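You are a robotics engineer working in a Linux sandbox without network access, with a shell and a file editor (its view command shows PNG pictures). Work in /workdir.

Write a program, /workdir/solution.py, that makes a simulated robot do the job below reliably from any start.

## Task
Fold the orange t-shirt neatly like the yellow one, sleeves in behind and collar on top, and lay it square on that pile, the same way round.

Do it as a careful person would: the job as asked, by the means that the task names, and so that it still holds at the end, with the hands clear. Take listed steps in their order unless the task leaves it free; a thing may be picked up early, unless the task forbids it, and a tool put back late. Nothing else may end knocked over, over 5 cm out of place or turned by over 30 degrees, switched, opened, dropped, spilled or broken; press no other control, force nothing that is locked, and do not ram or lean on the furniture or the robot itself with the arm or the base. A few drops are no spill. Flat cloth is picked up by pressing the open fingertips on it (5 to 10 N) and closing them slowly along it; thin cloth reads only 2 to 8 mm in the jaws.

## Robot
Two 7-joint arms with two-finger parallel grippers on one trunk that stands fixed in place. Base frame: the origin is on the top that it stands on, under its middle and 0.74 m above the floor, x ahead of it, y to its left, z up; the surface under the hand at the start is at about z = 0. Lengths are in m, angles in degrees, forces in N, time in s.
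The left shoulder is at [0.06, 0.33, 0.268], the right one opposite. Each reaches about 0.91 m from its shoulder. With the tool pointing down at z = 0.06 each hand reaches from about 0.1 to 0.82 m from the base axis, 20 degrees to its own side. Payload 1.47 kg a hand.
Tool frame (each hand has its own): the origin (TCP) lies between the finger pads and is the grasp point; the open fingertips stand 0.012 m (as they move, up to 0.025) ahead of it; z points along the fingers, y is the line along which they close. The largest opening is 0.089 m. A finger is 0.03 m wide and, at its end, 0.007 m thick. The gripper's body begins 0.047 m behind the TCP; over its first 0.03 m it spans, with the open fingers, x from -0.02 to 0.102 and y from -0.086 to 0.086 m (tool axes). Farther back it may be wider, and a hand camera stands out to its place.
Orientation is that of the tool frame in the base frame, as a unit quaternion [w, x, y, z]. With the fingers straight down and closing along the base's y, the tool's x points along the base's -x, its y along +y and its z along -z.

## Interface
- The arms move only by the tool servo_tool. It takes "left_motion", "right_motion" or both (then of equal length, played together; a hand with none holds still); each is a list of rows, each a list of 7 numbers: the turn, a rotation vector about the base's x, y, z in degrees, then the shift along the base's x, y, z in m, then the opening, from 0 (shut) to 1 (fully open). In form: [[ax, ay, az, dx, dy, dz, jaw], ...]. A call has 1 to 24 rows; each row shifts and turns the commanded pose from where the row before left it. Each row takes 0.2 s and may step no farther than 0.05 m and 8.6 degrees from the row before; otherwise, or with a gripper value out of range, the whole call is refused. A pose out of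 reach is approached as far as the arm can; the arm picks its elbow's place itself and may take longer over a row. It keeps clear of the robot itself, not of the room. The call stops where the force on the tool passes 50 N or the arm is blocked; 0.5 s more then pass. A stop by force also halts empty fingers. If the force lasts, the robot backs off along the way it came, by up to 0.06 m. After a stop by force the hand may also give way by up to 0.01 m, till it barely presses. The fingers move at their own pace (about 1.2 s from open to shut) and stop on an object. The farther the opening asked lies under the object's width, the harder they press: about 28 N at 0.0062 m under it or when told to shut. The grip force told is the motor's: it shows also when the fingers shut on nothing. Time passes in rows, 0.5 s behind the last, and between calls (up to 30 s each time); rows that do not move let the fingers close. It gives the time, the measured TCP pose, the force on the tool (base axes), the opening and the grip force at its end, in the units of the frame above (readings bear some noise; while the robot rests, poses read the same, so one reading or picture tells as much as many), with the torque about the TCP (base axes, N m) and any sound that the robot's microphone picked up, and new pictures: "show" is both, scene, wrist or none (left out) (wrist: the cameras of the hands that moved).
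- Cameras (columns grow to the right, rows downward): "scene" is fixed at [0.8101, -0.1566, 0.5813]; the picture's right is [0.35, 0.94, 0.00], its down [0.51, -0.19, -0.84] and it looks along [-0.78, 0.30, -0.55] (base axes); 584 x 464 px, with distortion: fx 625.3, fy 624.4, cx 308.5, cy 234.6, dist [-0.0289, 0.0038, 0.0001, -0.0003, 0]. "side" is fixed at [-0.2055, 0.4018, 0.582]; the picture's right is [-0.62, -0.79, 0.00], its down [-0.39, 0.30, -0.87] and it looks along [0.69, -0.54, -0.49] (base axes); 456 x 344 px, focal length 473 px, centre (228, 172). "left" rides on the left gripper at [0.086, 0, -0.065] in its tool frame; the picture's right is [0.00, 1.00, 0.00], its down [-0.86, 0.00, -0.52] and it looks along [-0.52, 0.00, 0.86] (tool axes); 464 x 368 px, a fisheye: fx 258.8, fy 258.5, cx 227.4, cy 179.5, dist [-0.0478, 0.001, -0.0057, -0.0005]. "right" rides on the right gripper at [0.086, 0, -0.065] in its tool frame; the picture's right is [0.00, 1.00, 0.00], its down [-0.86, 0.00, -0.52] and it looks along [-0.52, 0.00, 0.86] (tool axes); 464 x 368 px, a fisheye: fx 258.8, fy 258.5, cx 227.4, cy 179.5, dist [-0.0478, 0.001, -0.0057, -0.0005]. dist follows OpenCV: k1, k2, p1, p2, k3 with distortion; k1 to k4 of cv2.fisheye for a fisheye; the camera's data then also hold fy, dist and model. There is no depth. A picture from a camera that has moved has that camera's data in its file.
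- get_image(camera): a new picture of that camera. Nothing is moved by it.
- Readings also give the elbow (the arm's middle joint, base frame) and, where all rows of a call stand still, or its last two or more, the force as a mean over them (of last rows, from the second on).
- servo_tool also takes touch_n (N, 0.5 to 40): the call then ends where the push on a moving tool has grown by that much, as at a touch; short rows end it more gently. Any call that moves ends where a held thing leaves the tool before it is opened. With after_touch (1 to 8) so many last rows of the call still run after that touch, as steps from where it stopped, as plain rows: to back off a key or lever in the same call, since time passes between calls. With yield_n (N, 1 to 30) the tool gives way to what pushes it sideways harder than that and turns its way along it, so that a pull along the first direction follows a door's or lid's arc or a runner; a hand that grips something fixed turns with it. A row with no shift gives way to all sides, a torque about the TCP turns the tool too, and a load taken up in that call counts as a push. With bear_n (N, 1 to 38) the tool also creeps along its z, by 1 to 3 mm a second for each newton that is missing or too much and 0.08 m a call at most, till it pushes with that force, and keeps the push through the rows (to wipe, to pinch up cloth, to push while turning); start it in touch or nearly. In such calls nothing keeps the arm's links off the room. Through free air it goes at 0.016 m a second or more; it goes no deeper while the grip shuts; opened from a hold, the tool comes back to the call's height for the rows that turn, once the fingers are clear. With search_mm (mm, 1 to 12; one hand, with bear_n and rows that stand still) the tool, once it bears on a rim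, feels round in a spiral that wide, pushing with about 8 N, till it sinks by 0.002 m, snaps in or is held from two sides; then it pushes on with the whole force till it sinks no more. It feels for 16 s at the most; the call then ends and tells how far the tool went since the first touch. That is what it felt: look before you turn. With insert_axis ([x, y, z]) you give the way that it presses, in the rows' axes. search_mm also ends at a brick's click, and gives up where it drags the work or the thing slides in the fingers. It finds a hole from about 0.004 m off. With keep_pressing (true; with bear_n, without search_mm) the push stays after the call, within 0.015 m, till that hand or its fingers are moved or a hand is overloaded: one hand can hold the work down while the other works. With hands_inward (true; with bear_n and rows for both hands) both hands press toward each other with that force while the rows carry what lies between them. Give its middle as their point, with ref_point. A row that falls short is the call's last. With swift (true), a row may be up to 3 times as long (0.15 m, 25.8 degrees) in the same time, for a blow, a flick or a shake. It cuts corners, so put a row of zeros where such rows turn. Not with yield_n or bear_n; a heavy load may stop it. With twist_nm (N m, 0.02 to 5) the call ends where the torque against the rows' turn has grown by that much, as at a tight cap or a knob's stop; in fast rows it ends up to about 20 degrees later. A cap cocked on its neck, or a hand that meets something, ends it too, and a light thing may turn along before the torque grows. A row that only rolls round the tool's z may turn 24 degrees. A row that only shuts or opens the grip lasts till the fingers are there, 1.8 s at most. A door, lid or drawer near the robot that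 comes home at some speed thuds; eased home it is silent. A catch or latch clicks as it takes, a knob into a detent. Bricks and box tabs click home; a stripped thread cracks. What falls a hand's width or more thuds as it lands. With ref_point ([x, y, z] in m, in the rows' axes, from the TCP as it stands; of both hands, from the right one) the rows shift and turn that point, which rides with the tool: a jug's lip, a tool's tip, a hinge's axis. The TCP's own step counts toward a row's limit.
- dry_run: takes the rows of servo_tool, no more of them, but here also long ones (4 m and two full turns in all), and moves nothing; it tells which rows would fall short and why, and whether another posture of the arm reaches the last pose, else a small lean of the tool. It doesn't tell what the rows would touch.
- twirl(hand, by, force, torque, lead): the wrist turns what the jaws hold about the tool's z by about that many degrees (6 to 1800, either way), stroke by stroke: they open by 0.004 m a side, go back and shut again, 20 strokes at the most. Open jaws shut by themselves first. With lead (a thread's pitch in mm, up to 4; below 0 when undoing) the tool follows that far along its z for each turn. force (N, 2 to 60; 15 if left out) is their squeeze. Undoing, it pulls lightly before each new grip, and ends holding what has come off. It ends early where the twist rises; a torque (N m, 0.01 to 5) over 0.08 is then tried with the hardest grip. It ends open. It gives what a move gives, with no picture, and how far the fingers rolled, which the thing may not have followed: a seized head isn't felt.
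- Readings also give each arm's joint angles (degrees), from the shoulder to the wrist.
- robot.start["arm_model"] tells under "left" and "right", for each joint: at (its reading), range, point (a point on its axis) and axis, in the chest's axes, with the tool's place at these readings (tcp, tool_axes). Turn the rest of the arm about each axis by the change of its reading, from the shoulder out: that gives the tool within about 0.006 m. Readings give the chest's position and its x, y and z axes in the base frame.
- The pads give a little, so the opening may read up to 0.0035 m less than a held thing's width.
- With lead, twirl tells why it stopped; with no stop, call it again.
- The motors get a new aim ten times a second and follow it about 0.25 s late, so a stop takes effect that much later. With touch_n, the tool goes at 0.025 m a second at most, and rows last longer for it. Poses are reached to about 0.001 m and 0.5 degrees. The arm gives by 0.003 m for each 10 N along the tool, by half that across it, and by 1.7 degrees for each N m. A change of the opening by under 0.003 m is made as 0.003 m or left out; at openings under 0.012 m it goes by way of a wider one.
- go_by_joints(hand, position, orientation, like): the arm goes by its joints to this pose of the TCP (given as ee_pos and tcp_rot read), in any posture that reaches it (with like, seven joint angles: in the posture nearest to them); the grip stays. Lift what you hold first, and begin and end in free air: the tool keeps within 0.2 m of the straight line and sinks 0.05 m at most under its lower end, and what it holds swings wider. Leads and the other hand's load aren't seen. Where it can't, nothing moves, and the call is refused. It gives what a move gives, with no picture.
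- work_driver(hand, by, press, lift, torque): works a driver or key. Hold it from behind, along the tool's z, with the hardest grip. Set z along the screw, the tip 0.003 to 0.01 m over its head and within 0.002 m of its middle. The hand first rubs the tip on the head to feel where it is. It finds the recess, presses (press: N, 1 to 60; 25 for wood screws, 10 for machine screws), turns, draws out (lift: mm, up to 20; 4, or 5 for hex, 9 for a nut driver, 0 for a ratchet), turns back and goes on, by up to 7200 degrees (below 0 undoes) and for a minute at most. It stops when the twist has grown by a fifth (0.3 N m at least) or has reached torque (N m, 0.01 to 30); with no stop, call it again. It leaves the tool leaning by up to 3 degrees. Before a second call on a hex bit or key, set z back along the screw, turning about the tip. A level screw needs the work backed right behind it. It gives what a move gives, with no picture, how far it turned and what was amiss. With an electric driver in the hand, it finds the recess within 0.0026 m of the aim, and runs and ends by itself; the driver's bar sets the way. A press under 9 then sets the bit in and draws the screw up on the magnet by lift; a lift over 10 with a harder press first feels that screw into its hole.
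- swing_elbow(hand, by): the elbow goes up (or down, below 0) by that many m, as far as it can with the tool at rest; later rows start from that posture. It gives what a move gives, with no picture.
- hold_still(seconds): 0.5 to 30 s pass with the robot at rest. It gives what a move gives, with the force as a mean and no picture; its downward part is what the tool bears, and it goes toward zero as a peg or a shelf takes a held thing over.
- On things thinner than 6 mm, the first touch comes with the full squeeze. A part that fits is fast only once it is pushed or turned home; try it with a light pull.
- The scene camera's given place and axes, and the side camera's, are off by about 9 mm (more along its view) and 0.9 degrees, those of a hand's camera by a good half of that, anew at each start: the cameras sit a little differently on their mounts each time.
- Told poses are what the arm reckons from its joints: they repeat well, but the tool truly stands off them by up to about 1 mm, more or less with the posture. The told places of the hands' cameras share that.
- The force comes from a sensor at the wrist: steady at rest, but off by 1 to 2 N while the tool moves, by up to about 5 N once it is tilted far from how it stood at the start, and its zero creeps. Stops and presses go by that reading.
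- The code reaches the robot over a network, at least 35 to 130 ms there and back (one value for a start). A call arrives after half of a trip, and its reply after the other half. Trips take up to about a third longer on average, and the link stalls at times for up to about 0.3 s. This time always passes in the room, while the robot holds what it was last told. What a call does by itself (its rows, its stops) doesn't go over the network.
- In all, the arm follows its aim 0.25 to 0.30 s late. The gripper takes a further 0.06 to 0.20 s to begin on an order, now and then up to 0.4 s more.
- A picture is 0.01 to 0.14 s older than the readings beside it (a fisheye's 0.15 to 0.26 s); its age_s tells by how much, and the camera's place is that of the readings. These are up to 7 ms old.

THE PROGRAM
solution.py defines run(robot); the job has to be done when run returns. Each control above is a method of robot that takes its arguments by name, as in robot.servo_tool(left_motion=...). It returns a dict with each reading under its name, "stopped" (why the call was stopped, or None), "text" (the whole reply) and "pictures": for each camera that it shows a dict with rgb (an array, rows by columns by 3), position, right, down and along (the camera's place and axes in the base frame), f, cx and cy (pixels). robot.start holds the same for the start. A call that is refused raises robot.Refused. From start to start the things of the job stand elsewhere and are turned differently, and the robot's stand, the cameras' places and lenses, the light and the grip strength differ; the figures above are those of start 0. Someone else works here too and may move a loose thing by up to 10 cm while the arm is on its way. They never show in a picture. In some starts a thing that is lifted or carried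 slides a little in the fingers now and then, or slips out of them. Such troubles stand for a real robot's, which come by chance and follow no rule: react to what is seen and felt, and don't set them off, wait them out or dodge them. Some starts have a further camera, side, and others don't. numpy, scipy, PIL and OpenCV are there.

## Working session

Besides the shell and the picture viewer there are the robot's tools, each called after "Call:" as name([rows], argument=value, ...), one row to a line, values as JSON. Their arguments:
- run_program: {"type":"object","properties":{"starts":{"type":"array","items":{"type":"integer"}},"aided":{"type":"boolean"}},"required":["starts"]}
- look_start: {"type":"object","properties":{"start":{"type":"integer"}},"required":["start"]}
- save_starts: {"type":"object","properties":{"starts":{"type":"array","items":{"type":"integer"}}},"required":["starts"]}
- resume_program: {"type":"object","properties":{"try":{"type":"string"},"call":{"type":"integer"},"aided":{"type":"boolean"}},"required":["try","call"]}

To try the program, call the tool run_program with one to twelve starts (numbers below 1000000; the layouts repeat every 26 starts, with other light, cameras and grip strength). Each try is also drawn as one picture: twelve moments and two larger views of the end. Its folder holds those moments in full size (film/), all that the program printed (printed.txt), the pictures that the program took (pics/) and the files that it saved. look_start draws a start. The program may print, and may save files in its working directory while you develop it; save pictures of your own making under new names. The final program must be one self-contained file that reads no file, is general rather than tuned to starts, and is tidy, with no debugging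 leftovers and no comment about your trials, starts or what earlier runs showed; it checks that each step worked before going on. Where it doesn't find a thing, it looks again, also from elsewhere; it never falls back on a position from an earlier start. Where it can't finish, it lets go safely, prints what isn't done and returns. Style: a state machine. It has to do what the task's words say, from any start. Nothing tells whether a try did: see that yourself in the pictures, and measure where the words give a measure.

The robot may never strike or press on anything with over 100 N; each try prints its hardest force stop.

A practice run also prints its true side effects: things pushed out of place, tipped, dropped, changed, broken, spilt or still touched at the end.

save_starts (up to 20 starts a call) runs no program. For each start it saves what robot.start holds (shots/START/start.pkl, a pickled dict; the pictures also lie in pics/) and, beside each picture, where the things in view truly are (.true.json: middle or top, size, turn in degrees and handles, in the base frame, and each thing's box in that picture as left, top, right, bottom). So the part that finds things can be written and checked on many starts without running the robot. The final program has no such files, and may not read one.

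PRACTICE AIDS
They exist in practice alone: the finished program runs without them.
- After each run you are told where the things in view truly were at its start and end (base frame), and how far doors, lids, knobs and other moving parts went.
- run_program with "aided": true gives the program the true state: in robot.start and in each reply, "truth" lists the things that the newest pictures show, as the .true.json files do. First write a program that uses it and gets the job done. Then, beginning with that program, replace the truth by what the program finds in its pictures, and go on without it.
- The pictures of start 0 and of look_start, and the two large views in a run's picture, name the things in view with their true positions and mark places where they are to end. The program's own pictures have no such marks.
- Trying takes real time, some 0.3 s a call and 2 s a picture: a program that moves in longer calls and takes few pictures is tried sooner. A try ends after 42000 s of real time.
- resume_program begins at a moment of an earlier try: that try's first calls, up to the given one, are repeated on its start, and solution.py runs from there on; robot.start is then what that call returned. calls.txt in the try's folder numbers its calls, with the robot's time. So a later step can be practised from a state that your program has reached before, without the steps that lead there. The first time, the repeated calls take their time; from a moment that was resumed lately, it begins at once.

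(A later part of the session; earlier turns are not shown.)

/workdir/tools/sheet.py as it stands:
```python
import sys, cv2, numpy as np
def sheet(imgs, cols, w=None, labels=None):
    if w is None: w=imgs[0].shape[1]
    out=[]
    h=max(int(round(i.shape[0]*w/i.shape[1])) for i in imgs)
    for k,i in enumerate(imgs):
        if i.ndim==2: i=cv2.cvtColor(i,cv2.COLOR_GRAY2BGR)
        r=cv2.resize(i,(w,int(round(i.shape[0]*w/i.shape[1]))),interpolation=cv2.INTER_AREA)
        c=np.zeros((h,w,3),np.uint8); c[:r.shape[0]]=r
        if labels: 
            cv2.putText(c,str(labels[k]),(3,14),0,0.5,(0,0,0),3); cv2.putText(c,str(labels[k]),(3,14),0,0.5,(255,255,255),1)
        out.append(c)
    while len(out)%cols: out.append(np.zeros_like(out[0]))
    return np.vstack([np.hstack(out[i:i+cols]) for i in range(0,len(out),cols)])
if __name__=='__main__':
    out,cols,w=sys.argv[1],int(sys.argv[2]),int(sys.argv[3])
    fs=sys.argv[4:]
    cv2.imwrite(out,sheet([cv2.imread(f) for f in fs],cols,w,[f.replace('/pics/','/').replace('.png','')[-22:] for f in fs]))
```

```bash
cd /workdir; cat src/1_geo* src/2_model*
```

```text
"""Spread the crumpled orange t-shirt, fold it like the yellow one and lay it on that pile.

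A pose of a hand is [x, y, z, yaw, tilt_x, tilt_y]: the fingers point down, turned by yaw (at 0 the
camera is toward -x), and then swing toward the tilt vector by its length. A frame on the table is
[x, y, direction]; places in it are given across (to the left) and along. Metres and degrees.
"""
import itertools

import cv2
import numpy as np
from scipy import ndimage, optimize
from scipy.spatial.transform import Rotation


class Setback(Exception):
    """A step did not work; the job goes on from a fresh look."""


class OutOfReach(Setback):
    """The arms cannot make a move; nothing has been touched."""


# ------------------------------------------------------------------------------------ geometry

def norm(v):
    return np.linalg.norm(v, axis=-1)


def unit(v):
    return v / (norm(v)[..., None] + 1e-12)


def heading(angle):
    return np.stack([np.cos(np.radians(angle)), np.sin(np.radians(angle))], -1)


def bearing(v):
    return np.degrees(np.arctan2(v[..., 1], v[..., 0]))


def wrap(angle, middle=0.0):
    return (angle - middle + 180) % 360 - 180 + middle


def between(a, b, count):
    return np.linspace(np.asarray(a, float), np.asarray(b, float), count)


def raised(pose, by):
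    return pose + np.eye(pose.shape[-1])[2] * by


def on_table(frame, across, along):
    frame = np.asarray(frame, float)
    return (frame[..., :2] + np.asarray(across)[..., None] * heading(frame[..., 2] + 90)
            + np.asarray(along)[..., None] * heading(frame[..., 2]))


def in_frame(frame, xy):
    frame = np.asarray(frame, float)
    offset = xy - frame[..., :2]
    return (offset * heading(frame[..., 2] + 90)).sum(-1), (offset * heading(frame[..., 2])).sum(-1)


class Grid:
    """A raster over a part of the table, x down its rows and y along its columns."""

    def __init__(self, low, high, cell):
        self.low, self.cell = np.asarray(low, float), cell
        self.xy = np.stack(np.meshgrid(*(np.arange(a, b, cell) for a, b in zip(low, high)), indexing="ij"), -1)

    def read(self, field, xy):
        index = np.moveaxis((np.asarray(xy) - self.low) / self.cell, -1, 0)
        return ndimage.map_coordinates(field, index.reshape(2, -1), order=1, mode="nearest").reshape(index.shape[1:])

    def distance(self, mask):
        """Distance to the mask, below zero inside it."""
        outside, inside = (cv2.distanceTransform(m.astype(np.uint8), cv2.DIST_L2, cv2.DIST_MASK_PRECISE)
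                           for m in (~mask, mask))
        return np.clip(np.where(mask, 0.5 - inside, outside - 0.5) * self.cell, -1, 1)

    def grown(self, mask, by):
        return self.distance(mask) < by

    def opened(self, mask, by):
        return self.grown(self.grown(mask, -by), by) & mask


# ----------------------------------------------------------------------------- model of the arms

HANDS = ("left", "right")
SHOULDERS = np.array([[0.06, 0.33, 0.268], [0.06, -0.33, 0.268]])
UPPER_ARM, FOREARM, HAND_LENGTH, WRIST_OFFSET = 0.298, 0.351, 0.247, 0.076
LEAST_REACH, EASY_REACH = 0.13, 0.615  # from the shoulder to the wrist
LEAST_RADIUS = (0.1, 0.135)  # from the column under the shoulder to the fingers, if they lean at it or past it
WRIST_RANGE = ((-5.0, 343.0), (17.0, 365.0))  # of the yaw, counted from the hand's bearing at its shoulder
MOST_TWIST = 30.0
MOST_PITCH = 33.0
HAND_BALLS = np.array([  # x, y, z in the tool frame, and radius
    [0, 0, 0.002, 0.023], [0, 0.03, -0.05, 0.03], [0, -0.03, -0.05, 0.03],
    [0, 0.02, -0.11, 0.04], [0, -0.02, -0.11, 0.04], [-0.042, 0, -0.11, 0.028],
    [0.088, 0, -0.068, 0.025], [0.055, 0, -0.11, 0.02], [0, 0, -0.17, 0.045], [0, 0, -0.24, 0.052]])
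ARM_RADII = np.array([0.08, 0.075, 0.085, 0.09, 0.075])  # wrist, forearm twice, elbow, upper arm
RADII = np.r_[HAND_BALLS[:, 3], ARM_RADII]
BARE_RADII = np.r_[HAND_BALLS[:, 3], ARM_RADII - (0.018, 0.012, 0.01, 0, 0)]  # without what the arms keep between them
STRAY_RADII = BARE_RADII + np.r_[np.zeros(len(HAND_BALLS)), 0, 0.01, 0.025, 0.03, 0]  # the arm places its elbow itself
POST_BALLS = np.array([[0, 0, 0.03, 0.06]] + [[-0.01, 0, z, 0.035] for z in np.arange(0.1, 0.75, 0.06)])
COLUMN_BALLS = np.array([[[*s[:2], z, r] for z, r in ((0.04, 0.055), (0.12, 0.055), (0.2, 0.06), (0.28, 0.085))]
                         for s in SHOULDERS])
FINGERS_DOWN = Rotation.from_rotvec([0, np.pi, 0])
BLOCKED = 100.0


def attitude(poses):
    poses = np.atleast_2d(poses)
    lean = Rotation.from_rotvec(np.c_[poses[:, 5], -poses[:, 4], np.zeros(len(poses))], degrees=True)
    return lean * Rotation.from_rotvec(np.outer(poses[:, 3], [0, 0, 1]), degrees=True) * FINGERS_DOWN


def wrist_yaw(hand, xy, yaw):
    """The same yaw, counted so that it lies in the range of the wrist."""
    return wrap(yaw, bearing(xy - SHOULDERS[hand, :2]) + np.mean(WRIST_RANGE[hand]))


def stance(hand, xy, z, yaw, tilt=0.0, level=0.0):
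    """Poses at these places, leant and twisted no more than the arm needs to get there.

    At level 1 the hand leans only about its closing line, so that both fingertips meet the table.
    """
    xy = np.atleast_2d(xy)
    out = xy - SHOULDERS[hand, :2]
    radius, radial, rise = norm(out), unit(out), z - SHOULDERS[hand, 2]
    lever, skew = np.hypot(HAND_LENGTH, WRIST_OFFSET), np.arctan2(WRIST_OFFSET, HAND_LENGTH)
    span = np.hypot(radius, rise)
    stretch = (span ** 2 + lever ** 2 - EASY_REACH ** 2) / (2 * span * lever)
    least = np.degrees(np.arctan2(rise, radius) + np.arcsin(np.clip(stretch, -1, 1)) - skew)
    most = np.degrees(np.arcsin(np.clip((radius - 0.17) / lever, -1, 1)) - skew)
    tilt = tilt + np.zeros_like(xy)
    given = (tilt * radial).sum(-1)
    more = np.maximum(np.minimum(given, most), least) - given

    low, high = WRIST_RANGE[hand]
    turn = yaw - bearing(out)
    askew = wrap(2 * turn) / 2
    free = np.degrees(np.arccos(np.clip(abs(np.maximum(np.minimum(0, most), least)) / MOST_PITCH, 0, 1)))
    wanted = np.clip(turn - level * (askew - np.clip(askew, -free, free)), low + 12, high - 12)
    yaw = yaw + np.clip(wanted - turn, -MOST_TWIST, MOST_TWIST)

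    ahead = heading(yaw)
    share = (ahead * radial).sum(-1)
    pitch = np.clip((tilt * ahead).sum(-1) + more * share / np.maximum(share ** 2, 0.2), -MOST_PITCH, MOST_PITCH)
    level = np.reshape(level, (-1, 1))
    tilt = (1 - level) * (tilt + more[:, None] * radial) + level * pitch[:, None] * ahead
    return np.c_[xy, z + np.zeros(len(xy)), yaw, tilt]


def pair_stance(pairs, turns, level=0.0, tilt=0.0):
    """Poses of both hands for rows of [x, y, z, bearing from the right hand to the left, half their distance].

    The jaws close across the line between the hands; turns gives each hand's yaw from it in half turns.
    """
    pairs = np.atleast_2d(pairs)
    line = heading(pairs[:, 3])
    apart = np.interp(pairs[:, 4:], (0.075, 0.14), (11, 0))
    dodge = np.interp(pairs[:, 4:], (0.058, 0.09), (13, 0))
    faces_camera = (turns[1] == 1, turns[0] == 0)
    return np.stack([stance(hand, pairs[:, :2] + side * pairs[:, 4:] * line, pairs[:, 2], pairs[:, 3] + 180 * turns[hand],
                            tilt - side * (apart + dodge * faces_camera[hand]) * line, level)
                     for hand, side in enumerate((1, -1))], 1)


def distortion(poses):
    """How much the jaws are twisted from closing across the line between the hands."""
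    twists = wrap(2 * (poses[..., 3] - bearing(poses[:, :1, :2] - poses[:, 1:, :2]))) / 2
    return ((twists / 30) ** 2).sum(-1)


def pair_at(left, right, z):
    return np.stack([*np.moveaxis((left + right) / 2, -1, 0), np.full(left.shape[:-1], z),
                     wrap(bearing(left - right), 90), norm(left - right) / 2], -1)


def arm_balls(hand, poses):
    """Middles of the balls that cover the hand and the arm, and the distance from shoulder to wrist."""
    axes = attitude(poses).as_matrix()
    shoulder, along = SHOULDERS[hand], axes[:, :, 2]
    flange = poses[:, :3] - HAND_LENGTH * along
    back = unit((shoulder - poses[:, :3]) * [1, 1, 0])
    wrist = flange + WRIST_OFFSET * unit(back - along * (back * along).sum(-1, keepdims=True))
    span, way = norm(wrist - shoulder), unit(wrist - shoulder)
    foot = np.clip((span ** 2 + UPPER_ARM ** 2 - FOREARM ** 2) / (2 * span), -UPPER_ARM, UPPER_ARM)
    elbow = (shoulder + foot[:, None] * way
             + np.sqrt(UPPER_ARM ** 2 - foot ** 2)[:, None] * unit([0, 0, 1] - way * way[:, 2:]))
    arm = np.stack([wrist, (2 * wrist + elbow) / 3, (wrist + 2 * elbow) / 3, elbow, (elbow + shoulder) / 2], 1)
    grip = poses[:, None, :3] + HAND_BALLS[:, :3] @ axes.transpose(0, 2, 1)
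    return np.concatenate([grip, arm], 1).astype(np.float32), span


def ball_gaps(middles, radii, others, other_radii):
    squares = ((middles ** 2).sum(-1)[..., :, None] + (others ** 2).sum(-1)[..., None, :]
               - 2 * middles @ np.swapaxes(others, -1, -2))
    return np.sqrt(np.maximum(squares, 0)) - radii[:, None] - other_radii


def ball_gap(middles, radii, balls):
    return ball_gaps(middles, radii, balls[:, :3], balls[:, 3]).min((-1, -2))


def tightness(gap, ample, weight=1.0):
    """0 with ample room, the weight where the room ends, BLOCKED and more beyond that."""
    return weight * np.clip(1 - gap / ample, 0, 3) ** 2 + BLOCKED * (gap < 0) * (1 - np.maximum(gap / ample, -2))


def arm_strain(room, hand, poses):
    """How awkward these poses are for one arm, and its balls."""
    balls, span = arm_balls(hand, poses)
    low, high = WRIST_RANGE[hand]
    out = poses[:, :2] - SHOULDERS[hand, :2]
    turn = poses[:, 3] - bearing(out)
    least_radius = np.interp(abs((poses[:, 4:] * heading(bearing(out) + 90)).sum(-1)), (0, 15), LEAST_RADIUS)
    fixed = np.r_[POST_BALLS, COLUMN_BALLS[1 - hand]]
    column, count = COLUMN_BALLS[hand], len(HAND_BALLS)
    strain = (tightness(UPPER_ARM + FOREARM - 0.008 - span, 0.03) + tightness(span - LEAST_REACH, 0.05, 3)
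              + tightness(norm(out) - least_radius, 0.05, 3) + tightness(np.minimum(turn - low, high - turn), 30, 3)
              + tightness(ball_gap(balls, RADII, fixed) - 0.005, 0.06, 2)
              + tightness(ball_gap(balls[:, :count], RADII[:count], column) - 0.005, 0.04)
              + tightness(room.tall_gap(balls, STRAY_RADII) - 0.005, 0.06, 2)
              + tightness(room.low_gap(balls, BARE_RADII), 0.01)
              + (norm(poses[:, 4:]) / np.interp(poses[:, 2], (0.04, 0.3), (30, 60))) ** 2)
    return strain, balls


def strain(room, poses):
    """How awkward these poses (rows by hands by 6) are for both arms together."""
    (left, left_balls), (right, right_balls) = (arm_strain(room, hand, poses[:, hand]) for hand in (0, 1))
    gaps, above_wrist = ball_gaps(left_balls, RADII, right_balls, RADII), len(HAND_BALLS) + 1
    elbow_room = np.minimum(gaps[:, above_wrist:].min((1, 2)), gaps[:, :, above_wrist:].min((1, 2)))
    return left + right + tightness(gaps.min((1, 2)), 0.04) + tightness(elbow_room - 0.015, 0.13, 10)


def burden(room, poses, care=0.0):
    """The strain of poses of any shape. Care is the weight given to keeping the cloth between the hands straight."""
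    parts = np.array_split(poses.reshape(-1, 2, 6), poses.size // 24000 + 1)
    return np.concatenate([strain(room, part) + care * distortion(part) for part in parts]).reshape(poses.shape[:-2])


def leant(poses, changes, level, hands):
    """Rows of poses with these hands twisted and leant further, but kept level as far as each row asks."""
    free = np.isin((0, 1), hands)[:, None]
    poses = np.concatenate([poses[..., :3] + 0 * changes, poses[..., 3:] + changes * free], -1)
    ahead = heading(poses[..., 3])
    pitch = np.clip((poses[..., 4:] * ahead).sum(-1, keepdims=True), -MOST_PITCH, MOST_PITCH)
    poses[..., 4:] += level[:, None, None] * free * (pitch * ahead - poses[..., 4:])
    return poses


def eased(room, legs, count, hands=(0, 1), level=0.0, fixed=0, care=0.0, rounds=14, samples=160):
    """Twist and lean the hands along each leg so that the arms have more room; give the legs and their worst burdens.

    The change passes through count evenly spaced knots, of which the first fixed ones stay as they are.
    """
    rows = np.arange(legs.shape[1])
    blend = np.maximum(1 - abs(np.linspace(0, count - 1, len(rows))[:, None] - np.arange(count)), 0)[:, fixed:]
    level = np.broadcast_to(level, len(rows))
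    free = np.isin((0, 1), hands)[:, None]

    def varied(changes, rows):
        return leant(legs[:, None, rows], np.einsum("nk,lskhc->lsnhc", blend[rows], changes), level[rows], hands)

    def costs(changes):
        burdens = burden(room, varied(changes, np.unique(np.linspace(0, rows[-1], 3 * count - 2).round().astype(int))), care)
        return burdens.max(-1) + burdens.mean(-1) + ((changes * free / [30, 60, 60]) ** 2).sum((3, 4)).mean(-1)

    random = np.random.default_rng(0)
    best = middle = np.zeros((len(legs), 1, count - fixed, 2, 3))
    spread = np.full_like(best, 18.0)
    for _ in range(rounds if costs(best).max() > 2 else 0):
        noise = random.standard_normal((samples, *best.shape[2:]))
        tries = np.concatenate([best, np.clip(middle + spread * noise, -45, 45)], 1)
        elite = np.take_along_axis(tries, np.argsort(costs(tries))[:, :samples // 10 + 2, None, None, None], 1)
        best, middle = elite[:, :1], elite.mean(1, keepdims=True)
        spread = 0.6 * elite.std(1, keepdims=True) + 0.4 * spread
    result = varied(best, rows)[:, 0]
    return result, burden(room, result, care).max(-1)


def eased_path(room, legs, levels, hands=(0, 1), start=None, care=0.0):
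    """Ease legs one after another, each beginning as the one before ends; give them and the worst strain."""
    path, worst = [], 0.0
    for leg, level in zip(legs, levels):
        if start is not None:
            leg = leg.copy()
            leg[..., 3:] += np.linspace(1, 0, len(leg))[:, None, None] * (start - leg[0])[:, 3:]
        (leg,), (most,) = eased(room, leg[None], *((2, hands, level, 0) if start is None else (3, hands, level, 1)), care)
        path.append(leg)
        worst, start = max(worst, most), leg[-1]
        if worst >= BLOCKED:
            break
    return path, worst


def variations(room, path, levels, hands, random, care=0.0):
    """Paths in which the hands lean a little otherwise than in this one, as far as the model leaves room."""
    poses, ends = np.concatenate(path), np.cumsum([len(leg) for leg in path])[:-1]
    level = np.concatenate([np.broadcast_to(level, len(leg)) for leg, level in zip(path, levels)])
    for _ in range(300):
        changes = random.normal(0, (4, 11, 11), (2, 2, 3)) * (random.uniform(size=(2, 2, 1)) < 0.6)
        varied = leant(poses, between(*changes, len(poses)), level, hands)
        if burden(room, varied, care).max() < BLOCKED:
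            yield np.split(varied, ends)
```

```bash
cd /workdir; cat src/3_arms* src/5_shirt*
```

```text
# ------------------------------------------------------------------------------- moving the arms

TIP = 0.025  # from the tool's origin to the ends of the fingers
FULL_OPENING = 0.089
EMPTY = 0.0009  # jaws that read less hold nothing
PARKED_JOINTS = (-32, 0, 118, 0, 94)  # the second to the sixth, with the elbow straight above the arm


class Arms:
    """Both arms. A leg is an array of poses, rows by hands by 6; a path is a list of legs."""

    def __init__(self, robot):
        self.robot = robot
        self.read(robot.start)
        self.jaws = np.minimum(self.widths / FULL_OPENING, 1.0)

    def read(self, reply):
        poses = []
        for hand, name in enumerate(HANDS):
            place = np.array(reply[name + "_ee_pos"], float)
            turned = Rotation.from_quat(np.roll(reply[name + "_tcp_rot"], -1))
            along = turned.apply([0, 0, 1])
            tilt = unit(along[:2]) * np.degrees(np.arctan2(norm(along[:2]), -along[2]))
            yaw = bearing((attitude([0, 0, 0, 0, *tilt]).inv() * turned).apply([1, 0, 0])[0] * [1, -1, 1])
            wrist = (1 - 2 * hand) * reply[name + "_joint angles"][-1]
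            yaw = wrap(yaw, bearing(place[:2] - SHOULDERS[hand, :2]) + 180 + wrist)
            poses.append([*place, yaw, *tilt])
        self.poses = np.array(poses)
        self.widths = np.array([reply[name + "_grip_width"] for name in HANDS])
        self.pushes = np.array([reply[name + "_contact_force"][2] for name in HANDS])
        self.elbows = np.array([reply[name + "_elbow"] for name in HANDS])
        self.flipped = np.array([abs(reply[name + "_joint angles"][2]) > 100 for name in HANDS])
        self.reading = reply  #DEV

    def steps(self, path, stride, turn):
        """The path cut into even steps, beginning where the hands are."""
        cut = [self.poses]
        for leg in path:
            leg = np.concatenate([[cut[-1]], leg])
            change = np.diff(leg, axis=0)
            effort = np.maximum(norm(change[..., :3]) / stride, (abs(change[..., 3]) + norm(change[..., 4:])) / turn)
            done = np.r_[0, np.cumsum(effort.max(1) + 1e-9)]
            marks = np.linspace(0, done[-1], int(done[-1]) + 2)[1:]
            cut.extend(np.stack([np.interp(marks, done, c) for c in leg.reshape(-1, 12).T], 1).reshape(-1, 2, 6))
        return np.array(cut)

    @staticmethod
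    def motions(hands, poses, jaws):
        motions = {}
        for hand in hands:
            turned = attitude(poses[:, hand])
            motions[HANDS[hand] + "_motion"] = np.c_[(turned[1:] * turned[:-1].inv()).as_rotvec(degrees=True),
                                                     np.diff(poses[:, hand, :3], axis=0), jaws[:, hand]].tolist()
        return motions

    def send(self, hands, poses, jaws, **options):
        """Play the rows; tell why they stopped, or None."""
        for first in range(0, len(jaws), 24):
            rows = slice(first, first + 24)
            reply = self.robot.servo_tool(**self.motions(hands, poses[first:first + 25], jaws[rows]), **options)
            self.jaws[list(hands)] = jaws[rows][-1, list(hands)]
            self.read(reply)
            log_move(self, hands, poses[first:first + 25][-1], options)  #DEV
            if reply["stopped"] or not self.at(poses[first:first + 25][-1]):
                return reply["stopped"]
        return None

    def move(self, path, jaw=None, hands=None, stride=0.045, **options):
        poses = self.steps(path, stride, 24 if options.get("swift") else 8)
        if hands is None:
            hands = [hand for hand in (0, 1) if np.ptp(poses[:, hand] * [1, 1, 1, .002, .002, .002], 0).max() > 0.002]
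        if not len(hands):
            return None
        jaws = np.tile(self.jaws if jaw is None else np.broadcast_to(jaw, 2), (len(poses) - 1, 1))
        return self.send(hands, poses, jaws, **options)

    def follow(self, path, **options):
        """Move, and make sure that the hands got to the end."""
        stopped = self.move(path, **options)
        if stopped or not self.at(path[-1][-1]):
            raise Setback(stopped or "a hand fell short")

    def at(self, poses):
        return norm(self.poses[:, :3] - poses[:, :3]).max() < 0.02

    def grip(self, hands, openings, **options):
        return self.send(hands, np.repeat(self.poses[None], len(openings) + 1, 0),
                         np.repeat(np.array(openings, float)[:, None], 2, 1), **options)

    def rise(self, z):
        high = self.poses.copy()
        high[:, 2] = np.maximum(high[:, 2], z)
        self.move([high[None]])

    def in_reach(self, path):
        """Ask the robot whether it could follow the path."""
        for stride in (0.12, 0.2, 0.35, 1.0):
            poses = self.steps(path, stride, stride * 250)
            if len(poses) <= 25:
                break
        poses = poses[:25]
        hands = [hand for hand in (0, 1) if np.ptp(poses[:, hand], 0).max() > 0] or [0]
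        try:
            reply = self.robot.dry_run(**self.motions(hands, poses, np.full((len(poses) - 1, 2), 0.4)))
        except self.robot.Refused:
            log("dry refused", __import__("sys").exc_info()[1])  #DEV
            return True
        log("dry", reply["text"]) if "fall short" in reply["text"] else None  #DEV
        return "fall short" not in reply["text"]

    @staticmethod
    def swing(start, end, height):
        """A path that lifts the hands, swings them round their shoulders and lowers them."""
        moving = [hand for hand in (0, 1) if abs(start[hand] - end[hand]).max() > 1e-6]
        legs = [np.repeat(poses[None], count, 0) for poses, count in ((start, 5), (start, 15), (end, 5))]
        for hand in moving:
            a, b = start[hand], end[hand]
            outs = np.array([a[:2], b[:2]]) - SHOULDERS[hand, :2]
            round_way = SHOULDERS[hand, :2] + between(*norm(outs), 15)[:, None] * heading(between(*bearing(outs), 15))
            rest = between(a[2:], b[2:], 15)
            over = stance(hand, round_way, np.maximum(rest[:, 0], height), rest[:, 1], rest[:, 2:])
            for leg, poses in zip(legs, (between(a, over[0], 5), over, between(over[-1], b, 5))):
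                leg[:, hand] = poses
        return [leg for leg in legs if np.ptp(leg, 0).max() > 1e-3]

    def routes(self, room, end):
        """Ways for the empty hands to these poses, the least awkward first."""
        start = self.poses
        ways = [[start, end], [start, np.array([end[0], start[1]]), end], [start, np.array([start[0], end[1]]), end]]
        for hand in (0, 1):
            one, two = start.copy(), end.copy()
            one[hand] = two[hand] = parking(room, hand)[0]
            ways += [[start, one, two, end], [start, one, end]]
        found = {}
        for way, height in itertools.product(ways, (0.16, 0.36)):
            path = [leg for a, b in zip(way, way[1:]) for leg in self.swing(a, b, height)] or [end[None]]
            cost = strain(room, np.concatenate(path))
            freed = np.argmax(cost < BLOCKED)
            if freed <= 8 and cost[:freed + 1].max() < cost[0] + 5 and cost[freed:].max() < BLOCKED:
                found[round(cost[freed:].max() + cost[freed:].mean() + 0.15 * len(path), 3)] = path
        return [found[cost] for cost in sorted(found)]

    def part(self, room):
        """Draw each hand a little way toward its own side, by whichever way is free."""
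        for hand in np.argsort(self.poses[:, 1] * (1, -1)):
            homeward = bearing(parking(room, hand)[0, :2] - self.poses[hand, :2])
            ends = np.repeat(self.poses[None], 10, 0)
            ends[:, hand, :2] += 0.1 * heading(homeward + np.repeat((0, 40, -40, 80, -80), 2))
            ends[:, hand, 2] = np.maximum(ends[:, hand, 2], np.tile((0.12, 0.22), 5))
            cost = strain(room, ends)
            for index in np.argsort(cost)[:4]:
                if cost[index] < max(BLOCKED, strain(room, self.poses[None])[0]) and self.in_reach([ends[[index]]]):
                    if not self.move([ends[[index]]]):
                        break

    def travel(self, room, end, jaw=None):
        """Bring the empty hands to these poses."""
        if strain(room, end[None])[0] >= BLOCKED:
            raise Setback("no room for the hands there")
        for _ in range(4):
            path = next(filter(self.in_reach, self.routes(room, end)[:4]), None)
            if path is not None:
                self.move([part for leg in path for part in (leg, leg[-1:])], jaw, (0, 1), stride=0.1, swift=True)
                if self.at(end):
                    return
            log("part")  #DEV
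            self.part(room)
        raise Setback("no free way for the hands")

    def get_ready(self, room, poses, most_turn, most_stray):
        """If a wrist has far to turn for these poses or an elbow has strayed, park the arms and set their joints."""
        turns = np.clip(wrist_turns(poses), 20, 340)
        elbows = [arm_balls(hand, self.poses[[hand]])[0][0, -2] for hand in (0, 1)]

        def amiss():
            return (abs(turns - wrist_turns(self.poses)) > most_turn) | self.flipped

        if not (amiss() | (norm(self.elbows - elbows) > most_stray)).any():
            return
        parked = np.array([parking(room, hand)[0] for hand in (0, 1)])
        bearings = bearing(parked[:, :2] - SHOULDERS[:, :2])
        parked[:, 3] = bearings + np.clip(wrist_turns(self.poses), 40, 320)
        self.travel(room, parked)
        parked[:, 3] = bearings + turns
        for hand, side in enumerate((1, -1)):
            if amiss()[hand] or norm(self.elbows[hand] - arm_balls(hand, parked[[hand]])[0][0, -2]) > most_stray:
                try:
                    self.read(self.robot.go_by_joints(
                        hand=HANDS[hand], position=parked[hand, :3].tolist(),
                        orientation=np.roll(attitude(parked[hand]).as_quat()[0], 1).tolist(),
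                        like=[-side * bearings[hand], *PARKED_JOINTS, side * (turns[hand] - 180)]))
                    log_move(self, [hand], parked, ["joints"])  #DEV
                except self.robot.Refused:
                    log("joints refused", __import__("sys").exc_info()[1])  #DEV
                    continue


def wrist_turns(poses):
    return poses[:, 3] - bearing(poses[:, :2] - SHOULDERS[:, :2])


def parking(room, hand):
    """Poses that keep a hand out of the way, the easiest first."""
    side = 1 - 2 * hand
    angles = side * np.array([35.0, 55.0, 15.0, 75.0])
    poses = stance(hand, SHOULDERS[hand, :2] + 0.3 * heading(angles), 0.4, angles + 180)
    cost = arm_strain(room, hand, poses)[0] + 0.01 * np.arange(len(poses))
    return poses[np.argsort(cost)]


# ------------------------------------------------------------------------ the shape of the shirt

# The flat shirt, across and along from the middle of its hem. Only the half to the left is listed.
BODY_HALF, BODY_LENGTH = 0.156, 0.42
EDGES = {"hem": [(0, 0), (BODY_HALF, 0)],
         "side": [(BODY_HALF, 0), (BODY_HALF, 0.22)],
         "shoulder": [(0.143, 0.372), (0.062, 0.403)],
         "neck": [(0.062, 0.403), (0.05, BODY_LENGTH), (0.03, 0.409), (0, 0.405)]}
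BODY = [(BODY_HALF, 0), (BODY_HALF, 0.366), (0.062, 0.403), (0.05, BODY_LENGTH), (0.03, 0.409)]
SLEEVE = [(BODY_HALF, 0.2), (0.255, 0.2), (0.255, 0.33), (BODY_HALF, 0.38)]  # wherever it may droop to


def outline():
    """Points along the edges that a flat shirt shows, with their outward normals and names."""
    points, normals, names = [], [], []
    for (name, corners), side in itertools.product(EDGES.items(), (1, -1)):
        for a, b in zip(np.array(corners), np.array(corners[1:])):
            count = int(round(norm(b - a) / 0.011))
            points += [(a + (b - a) * (k + 0.5) / count) * [side, 1] for k in range(count)]
            normals += [unit(b - a)[::-1] * [side, -1]] * count
            names += [name + "+-"[side < 0]] * count
    return np.array(points), np.array(normals), np.array(names)


class Pattern:
    grid = Grid((-0.4, -0.2), (0.4, 0.6), 0.004)
    points, normals, names = outline()

    def __init__(self):
        self.body = self.grid.distance(self.filled([BODY + [(-a, b) for a, b in BODY[::-1]]]))
        self.sleeves = self.grid.distance(self.filled([SLEEVE, [(-a, b) for a, b in SLEEVE]]))
        self.whole = np.minimum(self.body, self.sleeves)
        self.area = (self.body < 0).sum() * self.grid.cell ** 2

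    def filled(self, polygons):
        image = np.zeros(self.grid.xy.shape[:2], np.uint8)
        for corners in polygons:
            cells = np.round((np.array(corners) - self.grid.low) / self.grid.cell)
            cv2.fillPoly(image, [cells[:, ::-1].astype(np.int32)], 1)
        return image > 0


PATTERN = Pattern()


class Outline:
    """The shirt as seen from above."""

    def __init__(self, grid, mask, green):
        self.grid, self.mask = grid, mask
        self.cells = grid.xy[mask]
        self.middle = self.cells.mean(0)
        self.area = len(self.cells) * grid.cell ** 2
        self.print_cells = grid.xy[mask & grid.opened(green, 0.003)]
        self.shows_print = len(self.print_cells) * grid.cell ** 2 > 4e-4
        self.depth = grid.distance(mask)
        self.slope = unit(np.stack(np.gradient(cv2.GaussianBlur(self.depth, (0, 0), 0.004 / grid.cell)), -1))
        self.rim = self.cells[self.depth[mask] > -grid.cell]

    def matches(self, frames, slack, scale=(1, 1)):
        """For each frame and each point of the pattern's edges, how well the outline follows it."""
        frames = np.atleast_2d(frames)[:, None]
        xy = on_table(frames, *(PATTERN.points * scale).T)
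        normals = on_table(frames * [0, 0, 1], *PATTERN.normals.T)
        facing = sum(self.grid.read(self.slope[..., k], xy) * normals[..., k] for k in (0, 1))
        return np.exp(-(self.grid.read(self.depth, xy) / slack) ** 2) * np.clip(facing, 0, 1) ** 4

    def score(self, frames, slack, scale=(1, 1), folded=()):
        """How well the pattern's edges show, but for its folded sides, less the share of cloth that lies off it."""
        cells = self.cells[::len(self.cells) // 211 + 1]
        places = np.stack(in_frame(np.atleast_2d(frames)[:, None], cells), -1) / scale
        outside = np.clip(PATTERN.grid.read(PATTERN.whole, places) / 0.015, 0, 1).mean(-1)
        showing = (np.outer(folded, PATTERN.points[:, 0]) < 0.07).all(0)
        return self.matches(frames, slack, scale)[:, showing].mean(-1) - 1.5 * outside

    def refined(self, frame, scale=(1, 1), folded=()):
        """The best fit near a frame; as the cloth may be a little stretched or gathered, its scale may vary."""
        def varied(step):
            return frame + step[:3] * (0.01, 0.01, 3.0), np.clip(scale + 0.02 * step[3:], (0.94, 0.92), (1.04, 1.06))

        def misfit(step):
            moved, scaled = varied(step)
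            return (0.05 if folded else 0.002) * (step[3:] ** 2).sum() - self.score(moved, 0.012, scaled, folded)[0]

        found = optimize.minimize(misfit, np.zeros(5), method="Nelder-Mead",
                                  options={"initial_simplex": np.r_[np.zeros((1, 5)), np.eye(5)], "xatol": 0.05})
        return Fit(self, *varied(found.x), -found.fun)

    def fit(self, expected=None):
        """The pattern as it best covers the outline; a fit in about the expected direction is favoured."""
        def favour(direction):
            return 0.2 * (expected is not None and abs(wrap(direction - expected)) < 45)

        shifts = np.mgrid[-0.06:0.061:0.015, -0.06:0.061:0.015].reshape(2, -1).T
        rough = []
        for direction in range(0, 360, 6):
            frames = np.c_[self.middle + shifts - 0.215 * heading(direction), np.full(len(shifts), direction)]
            scores = self.score(frames, 0.018) + favour(direction)
            rough.append((scores.max(), *frames[np.argmax(scores)]))
        rough = np.array(rough)
        peaks = rough[(rough[:, 0] >= np.roll(rough[:, 0], 1)) & (rough[:, 0] >= np.roll(rough[:, 0], -1))]
        fits = [self.refined(peak[1:]) for peak in peaks[np.argsort(-peaks[:, 0])[:3]]]
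        return max(fits, key=lambda fit: fit.score + favour(fit.frame[2]))

    def tip(self, direction, cells=None):
        """The farthest point of the outline in a direction."""
        cells = self.rim if cells is None else cells
        far = cells @ unit(np.asarray(direction))
        return cells[far > far.max() - 0.003].mean(0)

    def inside(self, xy, depth, within=0.03):
        """The nearest place to xy that lies so deep in the cloth."""
        for wanted in (depth, 0.6 * depth, 0):
            cells = self.cells[self.depth[self.mask] <= -wanted]
            if len(cells) and (norm(cells - xy).min() < within + wanted or not wanted):
                return cells[np.argmin(norm(cells - xy))]

    def reach(self, frame, side, low, high):
        """How far the cloth reaches out to this side of the frame, between two places along it."""
        across, along = in_frame(frame, self.rim)
        return (side * across)[(along > low) & (along < high)].max(initial=0) + self.grid.cell / 2

    def notches(self):
        """The cells that lie in the hollows of the outline."""
        hull = np.zeros(self.mask.shape, np.uint8)
        cv2.fillConvexPoly(hull, cv2.convexHull(np.argwhere(self.mask)[:, ::-1].astype(np.int32)), 1)
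        return self.grid.xy[(hull > 0) & (self.depth > 0.002)]

    def edges(self):
        """Straight stretches of the outline that begin at a corner: their two ends, and how unlike the hem each is."""
        contour = max(cv2.findContours(self.mask.astype(np.uint8), cv2.RETR_EXTERNAL, cv2.CHAIN_APPROX_NONE)[0], key=len)
        ring = ndimage.gaussian_filter1d(self.grid.xy[contour[:, 0, 1], contour[:, 0, 0]], 1.5, axis=0, mode="wrap")
        run = np.r_[0, np.cumsum(norm(np.diff(ring, axis=0)))]
        ring = np.stack([np.interp(np.arange(0, run[-1], 0.004), run, part) for part in ring.T], -1)
        bend = wrap(bearing(np.roll(ring, -10, 0) - ring) - bearing(ring - np.roll(ring, 10, 0)))
        bend *= np.sign(bend.sum())
        is_corner = (bend > 35) & (bend == ndimage.maximum_filter1d(bend, 15, mode="wrap"))
        for first, way in itertools.product(np.flatnonzero(is_corner), (1, -1)):
            onward = (first + way * np.arange(90)) % len(ring)
            stretch, found = ring[onward] - ring[first], []
            for last in np.flatnonzero(norm(stretch) > 0.17):
                crooked = abs(in_frame([0, 0, bearing(stretch[last])], stretch[:last])[0]).max()
                askew = abs(bend[first] - 90) + (abs(bend[onward[last]] - 90) if is_corner[onward[last]] else 90)
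                found.append((220 * crooked + 0.06 * askew + 70 * abs(norm(stretch[last]) - 2 * BODY_HALF), onward[last]))
            if found:
                yield ring[first], ring[min(found)[1]], min(found)[0]

    def corners(self):
        """The tips that stand out from the outline."""
        hull = cv2.approxPolyDP(cv2.convexHull(self.rim.astype(np.float32)), 0.012, True)
        return hull[:, 0].astype(float)


class Fit:
    """The pattern laid over an outline, and how well its parts agree."""

    def __init__(self, shape, frame, scale, score):
        self.frame, self.scale, self.score = frame, scale, score
        matches = shape.matches(frame, 0.012, scale)[0]
        self.parts = {name: matches[PATTERN.names == name].mean() for name in set(PATTERN.names)}
        places = np.stack(in_frame(frame, shape.cells), -1) / scale
        body = PATTERN.grid.read(PATTERN.body, places)
        self.cover = (body < 0).sum() * shape.grid.cell ** 2 / (PATTERN.area * np.prod(scale))
        sleeve = (body > 0.006) & (PATTERN.grid.read(PATTERN.sleeves, places) < 0)
        self.sleeves = [(sleeve & (side * places[:, 0] > 0)).sum() * shape.grid.cell ** 2 for side in (1, -1)]

    def is_flat(self, least_score):
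        return self.score > least_score and self.cover > 0.95 and min(self.sleeves) > 8e-4 and self.scale[1] > 0.995

    def shows_hem(self):
        least = np.interp(self.score, (0.5, 0.75), (0.65, 0.35))
        return self.score > 0.45 and all(self.parts["hem" + side] > least and self.parts["side" + side] > 0.3 for side in "+-")

    def shows_shoulders(self):
        return self.score > 0.6 and self.cover > 0.85 and min(self.parts["shoulder" + side] for side in "+-") > 0.4


class Box:
    """The rectangle that a folded shape fills. Its frame lies in the middle of the near end."""

    def __init__(self, shape, direction, spread=15):
        rim = shape.rim - shape.middle
        normals = np.stack([shape.grid.read(shape.slope[..., k], shape.rim) for k in (0, 1)], -1)

        def sides(angle):
            ways = heading(angle + np.array([0, 90, 180, 270]))
            reach, facing = rim @ ways.T, normals @ ways.T > 0.8
            edges = np.array([np.median(r[f]) if f.any() else r.max() for r, f in zip(reach.T, facing.T)])
            return edges + shape.grid.cell / 2, reach - edges

        angle = min(direction + np.arange(-spread, spread + 0.1, 0.5), key=lambda a: abs(sides(a)[1].max(1)).mean())
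        (far, left, near, right), beyond = sides(angle)
        self.frame = np.r_[on_table([*shape.middle, angle], (left - right) / 2, -near), angle]
        self.width, self.length = left + right, far + near
        self.middle = on_table(self.frame, 0, self.length / 2)
        self.proud = beyond.max(0)  # how far anything stands out at the far end, left, near end and right
        self.fill = shape.area / (self.width * self.length)

    def bounds(self):
        """Frame, width and length of the rectangle that takes in all that stands out."""
        far, left, near, right = self.proud
        return (np.r_[on_table(self.frame, (left - right) / 2, -near), self.frame[2]],
                self.width + left + right, self.length + far + near)
```

```bash
cd /workdir; cat src/4_sight*; cat tools/counts.py tools/allrooms.py; cat tools/mocks.sh tools/brief.sh
```

```text
# ---------------------------------------------------------------------------------------- seeing

EYE_HEIGHT = 0.58
EYE_PITCH = 17.0  # at this lean the part of the picture that the fingers leave free looks straight down
EYE_PLACE = np.array([0.086, 0.0, -0.065])
FINGER_OUTLINE = np.array([[0.2, 0.11], [0.56, 0.11], [0.9, 0.6], [0.9, 0.9], [0.0, 0.9], [0.0, 0.55], [0.22, 0.55]])


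def eye_pose(hand, xy, turn=180.0, height=EYE_HEIGHT):
    """The pose that holds the hand's camera over a point, or as near to it as the arm allows."""
    out = xy - SHOULDERS[hand, :2]
    yaw = bearing(out) + turn
    pose = np.array([0, 0, 0, yaw, *(-EYE_PITCH * heading(yaw))])
    eye = SHOULDERS[hand, :2] + unit(out) * np.clip(norm(out), 0.36, 0.64)
    place = np.r_[eye, height] - attitude(pose).apply(EYE_PLACE)[0]
    return stance(hand, place[:2], place[2], yaw, pose[4:])[0]


class View:
    """A picture from a hand's camera, with its colours taken relative to the table's."""

    def __init__(self, picture, trim=(0.0, 0.0)):
        self.picture = picture
        self.eye = np.array(picture["position"], float)
        self.axes = self.trimmed_axes(trim)

        rgb = np.log(cv2.GaussianBlur(picture["rgb"].astype(np.float32), (0, 0), 0.7) + 8)
        rows, columns = np.indices(rgb.shape[:2])
        radius = np.hypot(columns - picture["cx"], rows - picture["cy"]) / picture["f"]
        clear = (radius < 0.95).astype(np.uint8)
        for side in (1, -1):
            corners = FINGER_OUTLINE * [side, 1] * picture["f"] + [picture["cx"], picture["cy"]]
            cv2.fillPoly(clear, [corners.astype(np.int32)], 0)
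        colour = rgb[..., :2] - rgb[..., 1:]
        warmth = colour.sum(-1)
        low, high = np.percentile(warmth[(clear > 0) & (radius < 0.7)], (8, 30))
        table = np.median(colour[(clear > 0) & (warmth >= low) & (warmth <= high)], 0)
        self.layers = np.dstack([colour - table, clear]).astype(np.float32)

    def trimmed_axes(self, trim):
        told = np.array([self.picture[name] for name in ("right", "down", "along")], float)
        return Rotation.from_rotvec([*trim, 0], degrees=True).as_matrix() @ told

    def pixels(self, points):
        x, y, z = np.moveaxis((points - self.eye) @ self.axes.T, -1, 0)
        off_axis = np.hypot(x, y) + 1e-9
        angle = np.minimum(np.arctan2(off_axis, z), 1.5)
        scale = angle * np.polyval([*self.picture["dist"][3::-1], 1], angle ** 2) / off_axis
        return (self.picture["cx"] + self.picture["f"] * x * scale, self.picture["cy"] + self.picture["fy"] * y * scale)

    def from_above(self, grid, z):
        """What the picture shows of the cells of a level plane."""
        columns, rows = self.pixels(np.dstack([grid.xy, np.full(grid.xy.shape[:2], z)]))
        return Colours(cv2.remap(self.layers, columns.astype(np.float32), rows.astype(np.float32), cv2.INTER_LINEAR))


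class Colours:
    """Masks from the logarithms of red over green and of green over blue, which are 0 on the table."""

    def __init__(self, layers):
        self.layers = layers
        red, green, clear = np.moveaxis(layers, -1, 0)
        self.warmth = warmth = red + green
        self.seen = clear > 0.99
        self.table = self.seen & (abs(warmth) < 0.2) & (abs(red) < 0.17) & (abs(green) < 0.12)
        self.orange = self.seen & (warmth > 0.85) & (red > 0.4 * warmth) & (red < 0.68 * warmth)
        self.yellow = self.seen & (warmth > 0.62) & (red > 0.17 * warmth) & (red < 0.35 * warmth)
        self.green = self.seen & (green > 0.25) & (red < 0.3 * green - 0.02)
        self.warm = self.seen & (warmth > 0.58) & (red > 0.36 * warmth)

    def completed(self, other):
        return Colours(np.where(self.seen[..., None], self.layers, other.layers))


def camera_trim(views, grid, known):
    """The small turn of a camera at which its pictures, taken as it turned on the spot, agree best."""
    shared = known & grid.grown(np.all([view.from_above(grid, 0.015).seen for view in views], 0), -0.03)

    def mismatch(trim):
        maps = []
        for view in views:
            view.axes = view.trimmed_axes(trim)
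            maps.append(cv2.GaussianBlur(np.clip(view.from_above(grid, 0.015).warmth, 0.35, 0.8), (0, 0), 1.5)[shared])
        return np.var(maps, 0).sum()

    found = optimize.minimize(mismatch, np.zeros(2), method="Nelder-Mead",
                              options={"initial_simplex": [[0, 0], [0.6, 0], [0, 0.6]], "xatol": 0.02, "fatol": 1.0})
    return found.x if norm(found.x) < 3 else np.zeros(2)


def largest(mask, weights=None):
    labels, count = ndimage.label(mask)
    if not count:
        return mask
    sizes = ndimage.sum(mask if weights is None else weights, labels, range(1, count + 1))
    return (labels == 1 + np.argmax(sizes)) & (sizes.max() > 0)


def shirt_mask(grid, colours, allowed):
    """The cells of the orange shirt, its print included."""
    core = grid.opened(colours.orange & allowed, 0.004)
    cloth = grid.opened(colours.warm & allowed, 0.006) | core | (colours.green & allowed)
    cloth = grid.grown(grid.grown(cloth, 0.003), -0.002)
    cloth = ndimage.binary_fill_holes(largest(cloth, core))
    rim = grid.grown(cloth, 0.006) & (colours.warm | colours.green)
    return grid.opened(ndimage.binary_fill_holes(grid.grown(cloth, -0.003) | rim), 0.003)


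def yellow_mask(grid, colours, allowed):
    return grid.grown(ndimage.binary_fill_holes(largest(grid.opened(colours.yellow & allowed, 0.004))), 0.002)


class Room:
    """A map of the table: where it is free, where tall things stand, where the shirt and the pile lie."""

    TALL = 0.28  # what is not table, shirt or pile is taken to be this tall
    grid = Grid((-0.1, -0.9), (0.95, 0.9), 0.005)

    def __init__(self, views=(), known_pile=None):
        grid = self.grid
        self.pile_top, self.pile_covered = known_pile.top if known_pile else 0.05, False
        self.tall = self.low = self.bare = self.floor = np.zeros(grid.xy.shape[:2], np.float32)
        self.shirt = self.pile = self.allowed = np.zeros(grid.xy.shape[:2], bool)
        if not views:
            return
        level = [view.from_above(grid, 0.0) for view in views]
        raised = [view.from_above(grid, 0.02) for view in views]
        free = grid.opened(np.any([c.table for c in level], 0), 0.008)
        free = largest(free)
        top = np.zeros(free.shape, np.uint8)
        if free.any():
            cv2.fillConvexPoly(top, cv2.convexHull(np.argwhere(free)[:, ::-1].astype(np.int32)), 1)
        inner = grid.grown(top > 0, -0.01) & ~grid.grown(free, -0.01)

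        def agreed(masks):
            return inner & (np.sum(masks, 0) >= np.maximum(0.45 * np.sum([c.seen for c in raised], 0), 1))

        robot = np.min([norm(grid.xy - place) for place in (*SHOULDERS[:, :2], (0, 0))], 0) - 0.065
        self.shirt = ndimage.binary_fill_holes(largest(grid.opened(
            agreed([c.orange | c.green for c in raised]), 0.008), agreed([c.orange for c in raised])))
        self.pile = ndimage.binary_fill_holes(largest(grid.opened(agreed([c.yellow for c in raised]), 0.008)))
        if known_pile:
            outside = known_pile.outside(grid.xy)
            self.pile_covered = outside[self.shirt].min(initial=1) < 0.005 and outside[self.pile].max(initial=0) < 0.035
            self.pile = outside < 0 if self.pile_covered else self.pile
        near_pile = grid.grown(self.pile, 0.045) & ~free & ~self.shirt
        near_shirt = grid.grown(self.shirt, 0.025) & ~near_pile
        other = grid.opened(~(free | near_pile | near_shirt | self.shirt), 0.007) | (robot < 0)
        tall = other & (robot > 0.07) & (grid.xy[..., 0] > 0.1)
        self.tall = grid.distance(grid.opened(tall, 0.007))
        self.low = grid.distance(self.pile | grid.opened(near_pile, 0.007))
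        self.bare = grid.distance(other)
        self.floor = np.minimum(self.bare, self.low)
        self.allowed = grid.grown(top > 0, 0.01) & ~grid.grown(other, -0.01)

    def add_pile(self, pile):
        self.pile_top, self.low = pile.top, np.minimum(self.low, pile.outside(self.grid.xy) - 0.004).astype(np.float32)

    def gap(self, field, height, balls, radii):
        aside = np.maximum(self.grid.read(field, balls[..., :2]), 0)
        return (np.hypot(aside, np.maximum(balls[..., 2] - height, 0)) - radii).min(-1)

    def tall_gap(self, balls, radii):
        return self.gap(self.tall, self.TALL, balls, radii)

    def low_gap(self, balls, radii):
        over_table = (balls[..., 2] - radii)[..., 1:].min(-1) - 0.008  # the first ball is the fingertips
        return np.minimum(self.gap(self.low, self.pile_top, balls, radii), over_table)

    def height(self, places):
        """How high the ground may be under the fingers at these places."""
        return self.pile_top * (self.grid.read(self.low, places).min() < 0.03)

    def middle(self, mask):
        return self.grid.xy[mask].mean(0)
"""counts.py layouts: how many places pass each of the planner's steps"""
import sys; sys.path.insert(0,'/workdir/tools')
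import lib; from lib import *
from allrooms import room_of
from replan import draw
from sheet import sheet
def one(k):
    r,pile=room_of(k); import time; t=time.time(); p=Planner(r,pile); t=time.time()-t; F=p.frames; F0=p.cramped(F)<100; G=F[F0]
    lay=np.min([p.lay['hem',a,b] for a,b in HOLDS],0)[F0]<100; pick=np.min(list(p.pick.values()),0)[F0]<100
    fl=(p.flap_cost(G)<100)&(p.flap_cost(G,-1)<100); ha=mv=p.fold[F0]<100
    dirs=lambda m:{int(a):int(n) for a,n in zip(*np.unique(G[m,2],return_counts=True))}
    print(k,'frames',len(F),'flat',F0.sum(),'lay',lay.sum(),'+flap',(lay&fl).sum(),'+rest',(lay&fl&ha&mv).sum(),dirs(lay&fl&ha&mv),
      'onward',[(int((p.onward[f]<100).sum()),round(p.onward[f].min())) for f in (1,-1)],'%.0fs'%t,flush=True)
    tot=np.min([p.lay['hem',a,b] for a,b in HOLDS],0)+p.fold
    return draw(r,pile,F[list(p.best_places(tot,3))])
if __name__=='__main__':
    from multiprocessing import Pool
    K=[int(a) for a in sys.argv[1:]]
    with Pool(2) as P: ims=P.map(one,K,1)
    cv2.imwrite('/workdir/view/a.png',sheet(ims,6,260,K))
"""room + pile of every layout (cached)"""
import sys,glob,pickle,os; sys.path.insert(0,'/workdir/tools')
import lib; from lib import *
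from world import world,mkpile
from replan import stashed
def room_of(k):
    for run in ('024','023','022'):
        for d in glob.glob(f'/workdir/runs/{run}_start*'):
            s=int(d.split('start')[1])
            if s%26==k and glob.glob(d+'/s*_look.pkl'):
                r,p,_=stashed(run,s); r.add_pile(p); return r,p
    r,p=world(k); r.add_pile(p); return r,p
if __name__=='__main__':
    from sheet import sheet
    ims=[];L=[]
    for k in range(26):
        try: r,p=room_of(k)
        except Exception as e: print(k,'none'); continue
        im=room_image(r); P=lambda xy:tuple(map(int,((np.array(xy)-r.grid.low)/.005)[::-1]))
        cv2.arrowedLine(im,P(on_table(p.frame,0,0)),P(on_table(p.frame,0,p.length)),(0,0,0),2,tipLength=.3)
        for s in SHOULDERS: cv2.circle(im,P(s[:2]),int(.78/.005),(0,150,0),1)
        ims.append(im[:210,30:330]); L.append(k)
    cv2.imwrite('/workdir/view/a.png',sheet(ims,6,260,L))
#!/bin/bash
cd /workdir; export OMP_NUM_THREADS=1 OPENBLAS_NUM_THREADS=1
echo "$@" | tr ' ' '\n' | xargs -P2 -n1 python tools/mock.py 2>&1 | grep -v '^Not done' | tail -n 40 | cut -c1-220
#!/bin/bash
cd /workdir; for d in $(ls -d runs/$1_start* | sort -t t -k3 -n); do s=${d##*start}; echo "$s($((s%26))): $(grep -E '^(STATE|SETBACK|hang |fit|result)' $d/log.txt | awk '/^STATE/{if($2!="inspect"&&$2!="spread"&&$2!="prepare"&&$2!="gauge"&&$2!="check")printf "%s ",($2=="fold_side")?"F":($2=="fold_sleeve")?"f":($2=="halve")?"H":($2=="stack")?"S":($2~/^tow/)?"T":$2} /^SETBACK/{printf "!%s_%s_%s ",$3,$4,$5} /^hang /{printf "%s ",substr($2,1,1)} /^result/{printf "%s ",($0~/NEAT/)?"NEAT":"BAD"} /^fit/{match($0,/\] [-0-9.]+ [0-9.]+ \[/); printf "(%s%s) ",substr($0,RSTART+3,3),($0~/print True/)?"u":""}')"; done
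```

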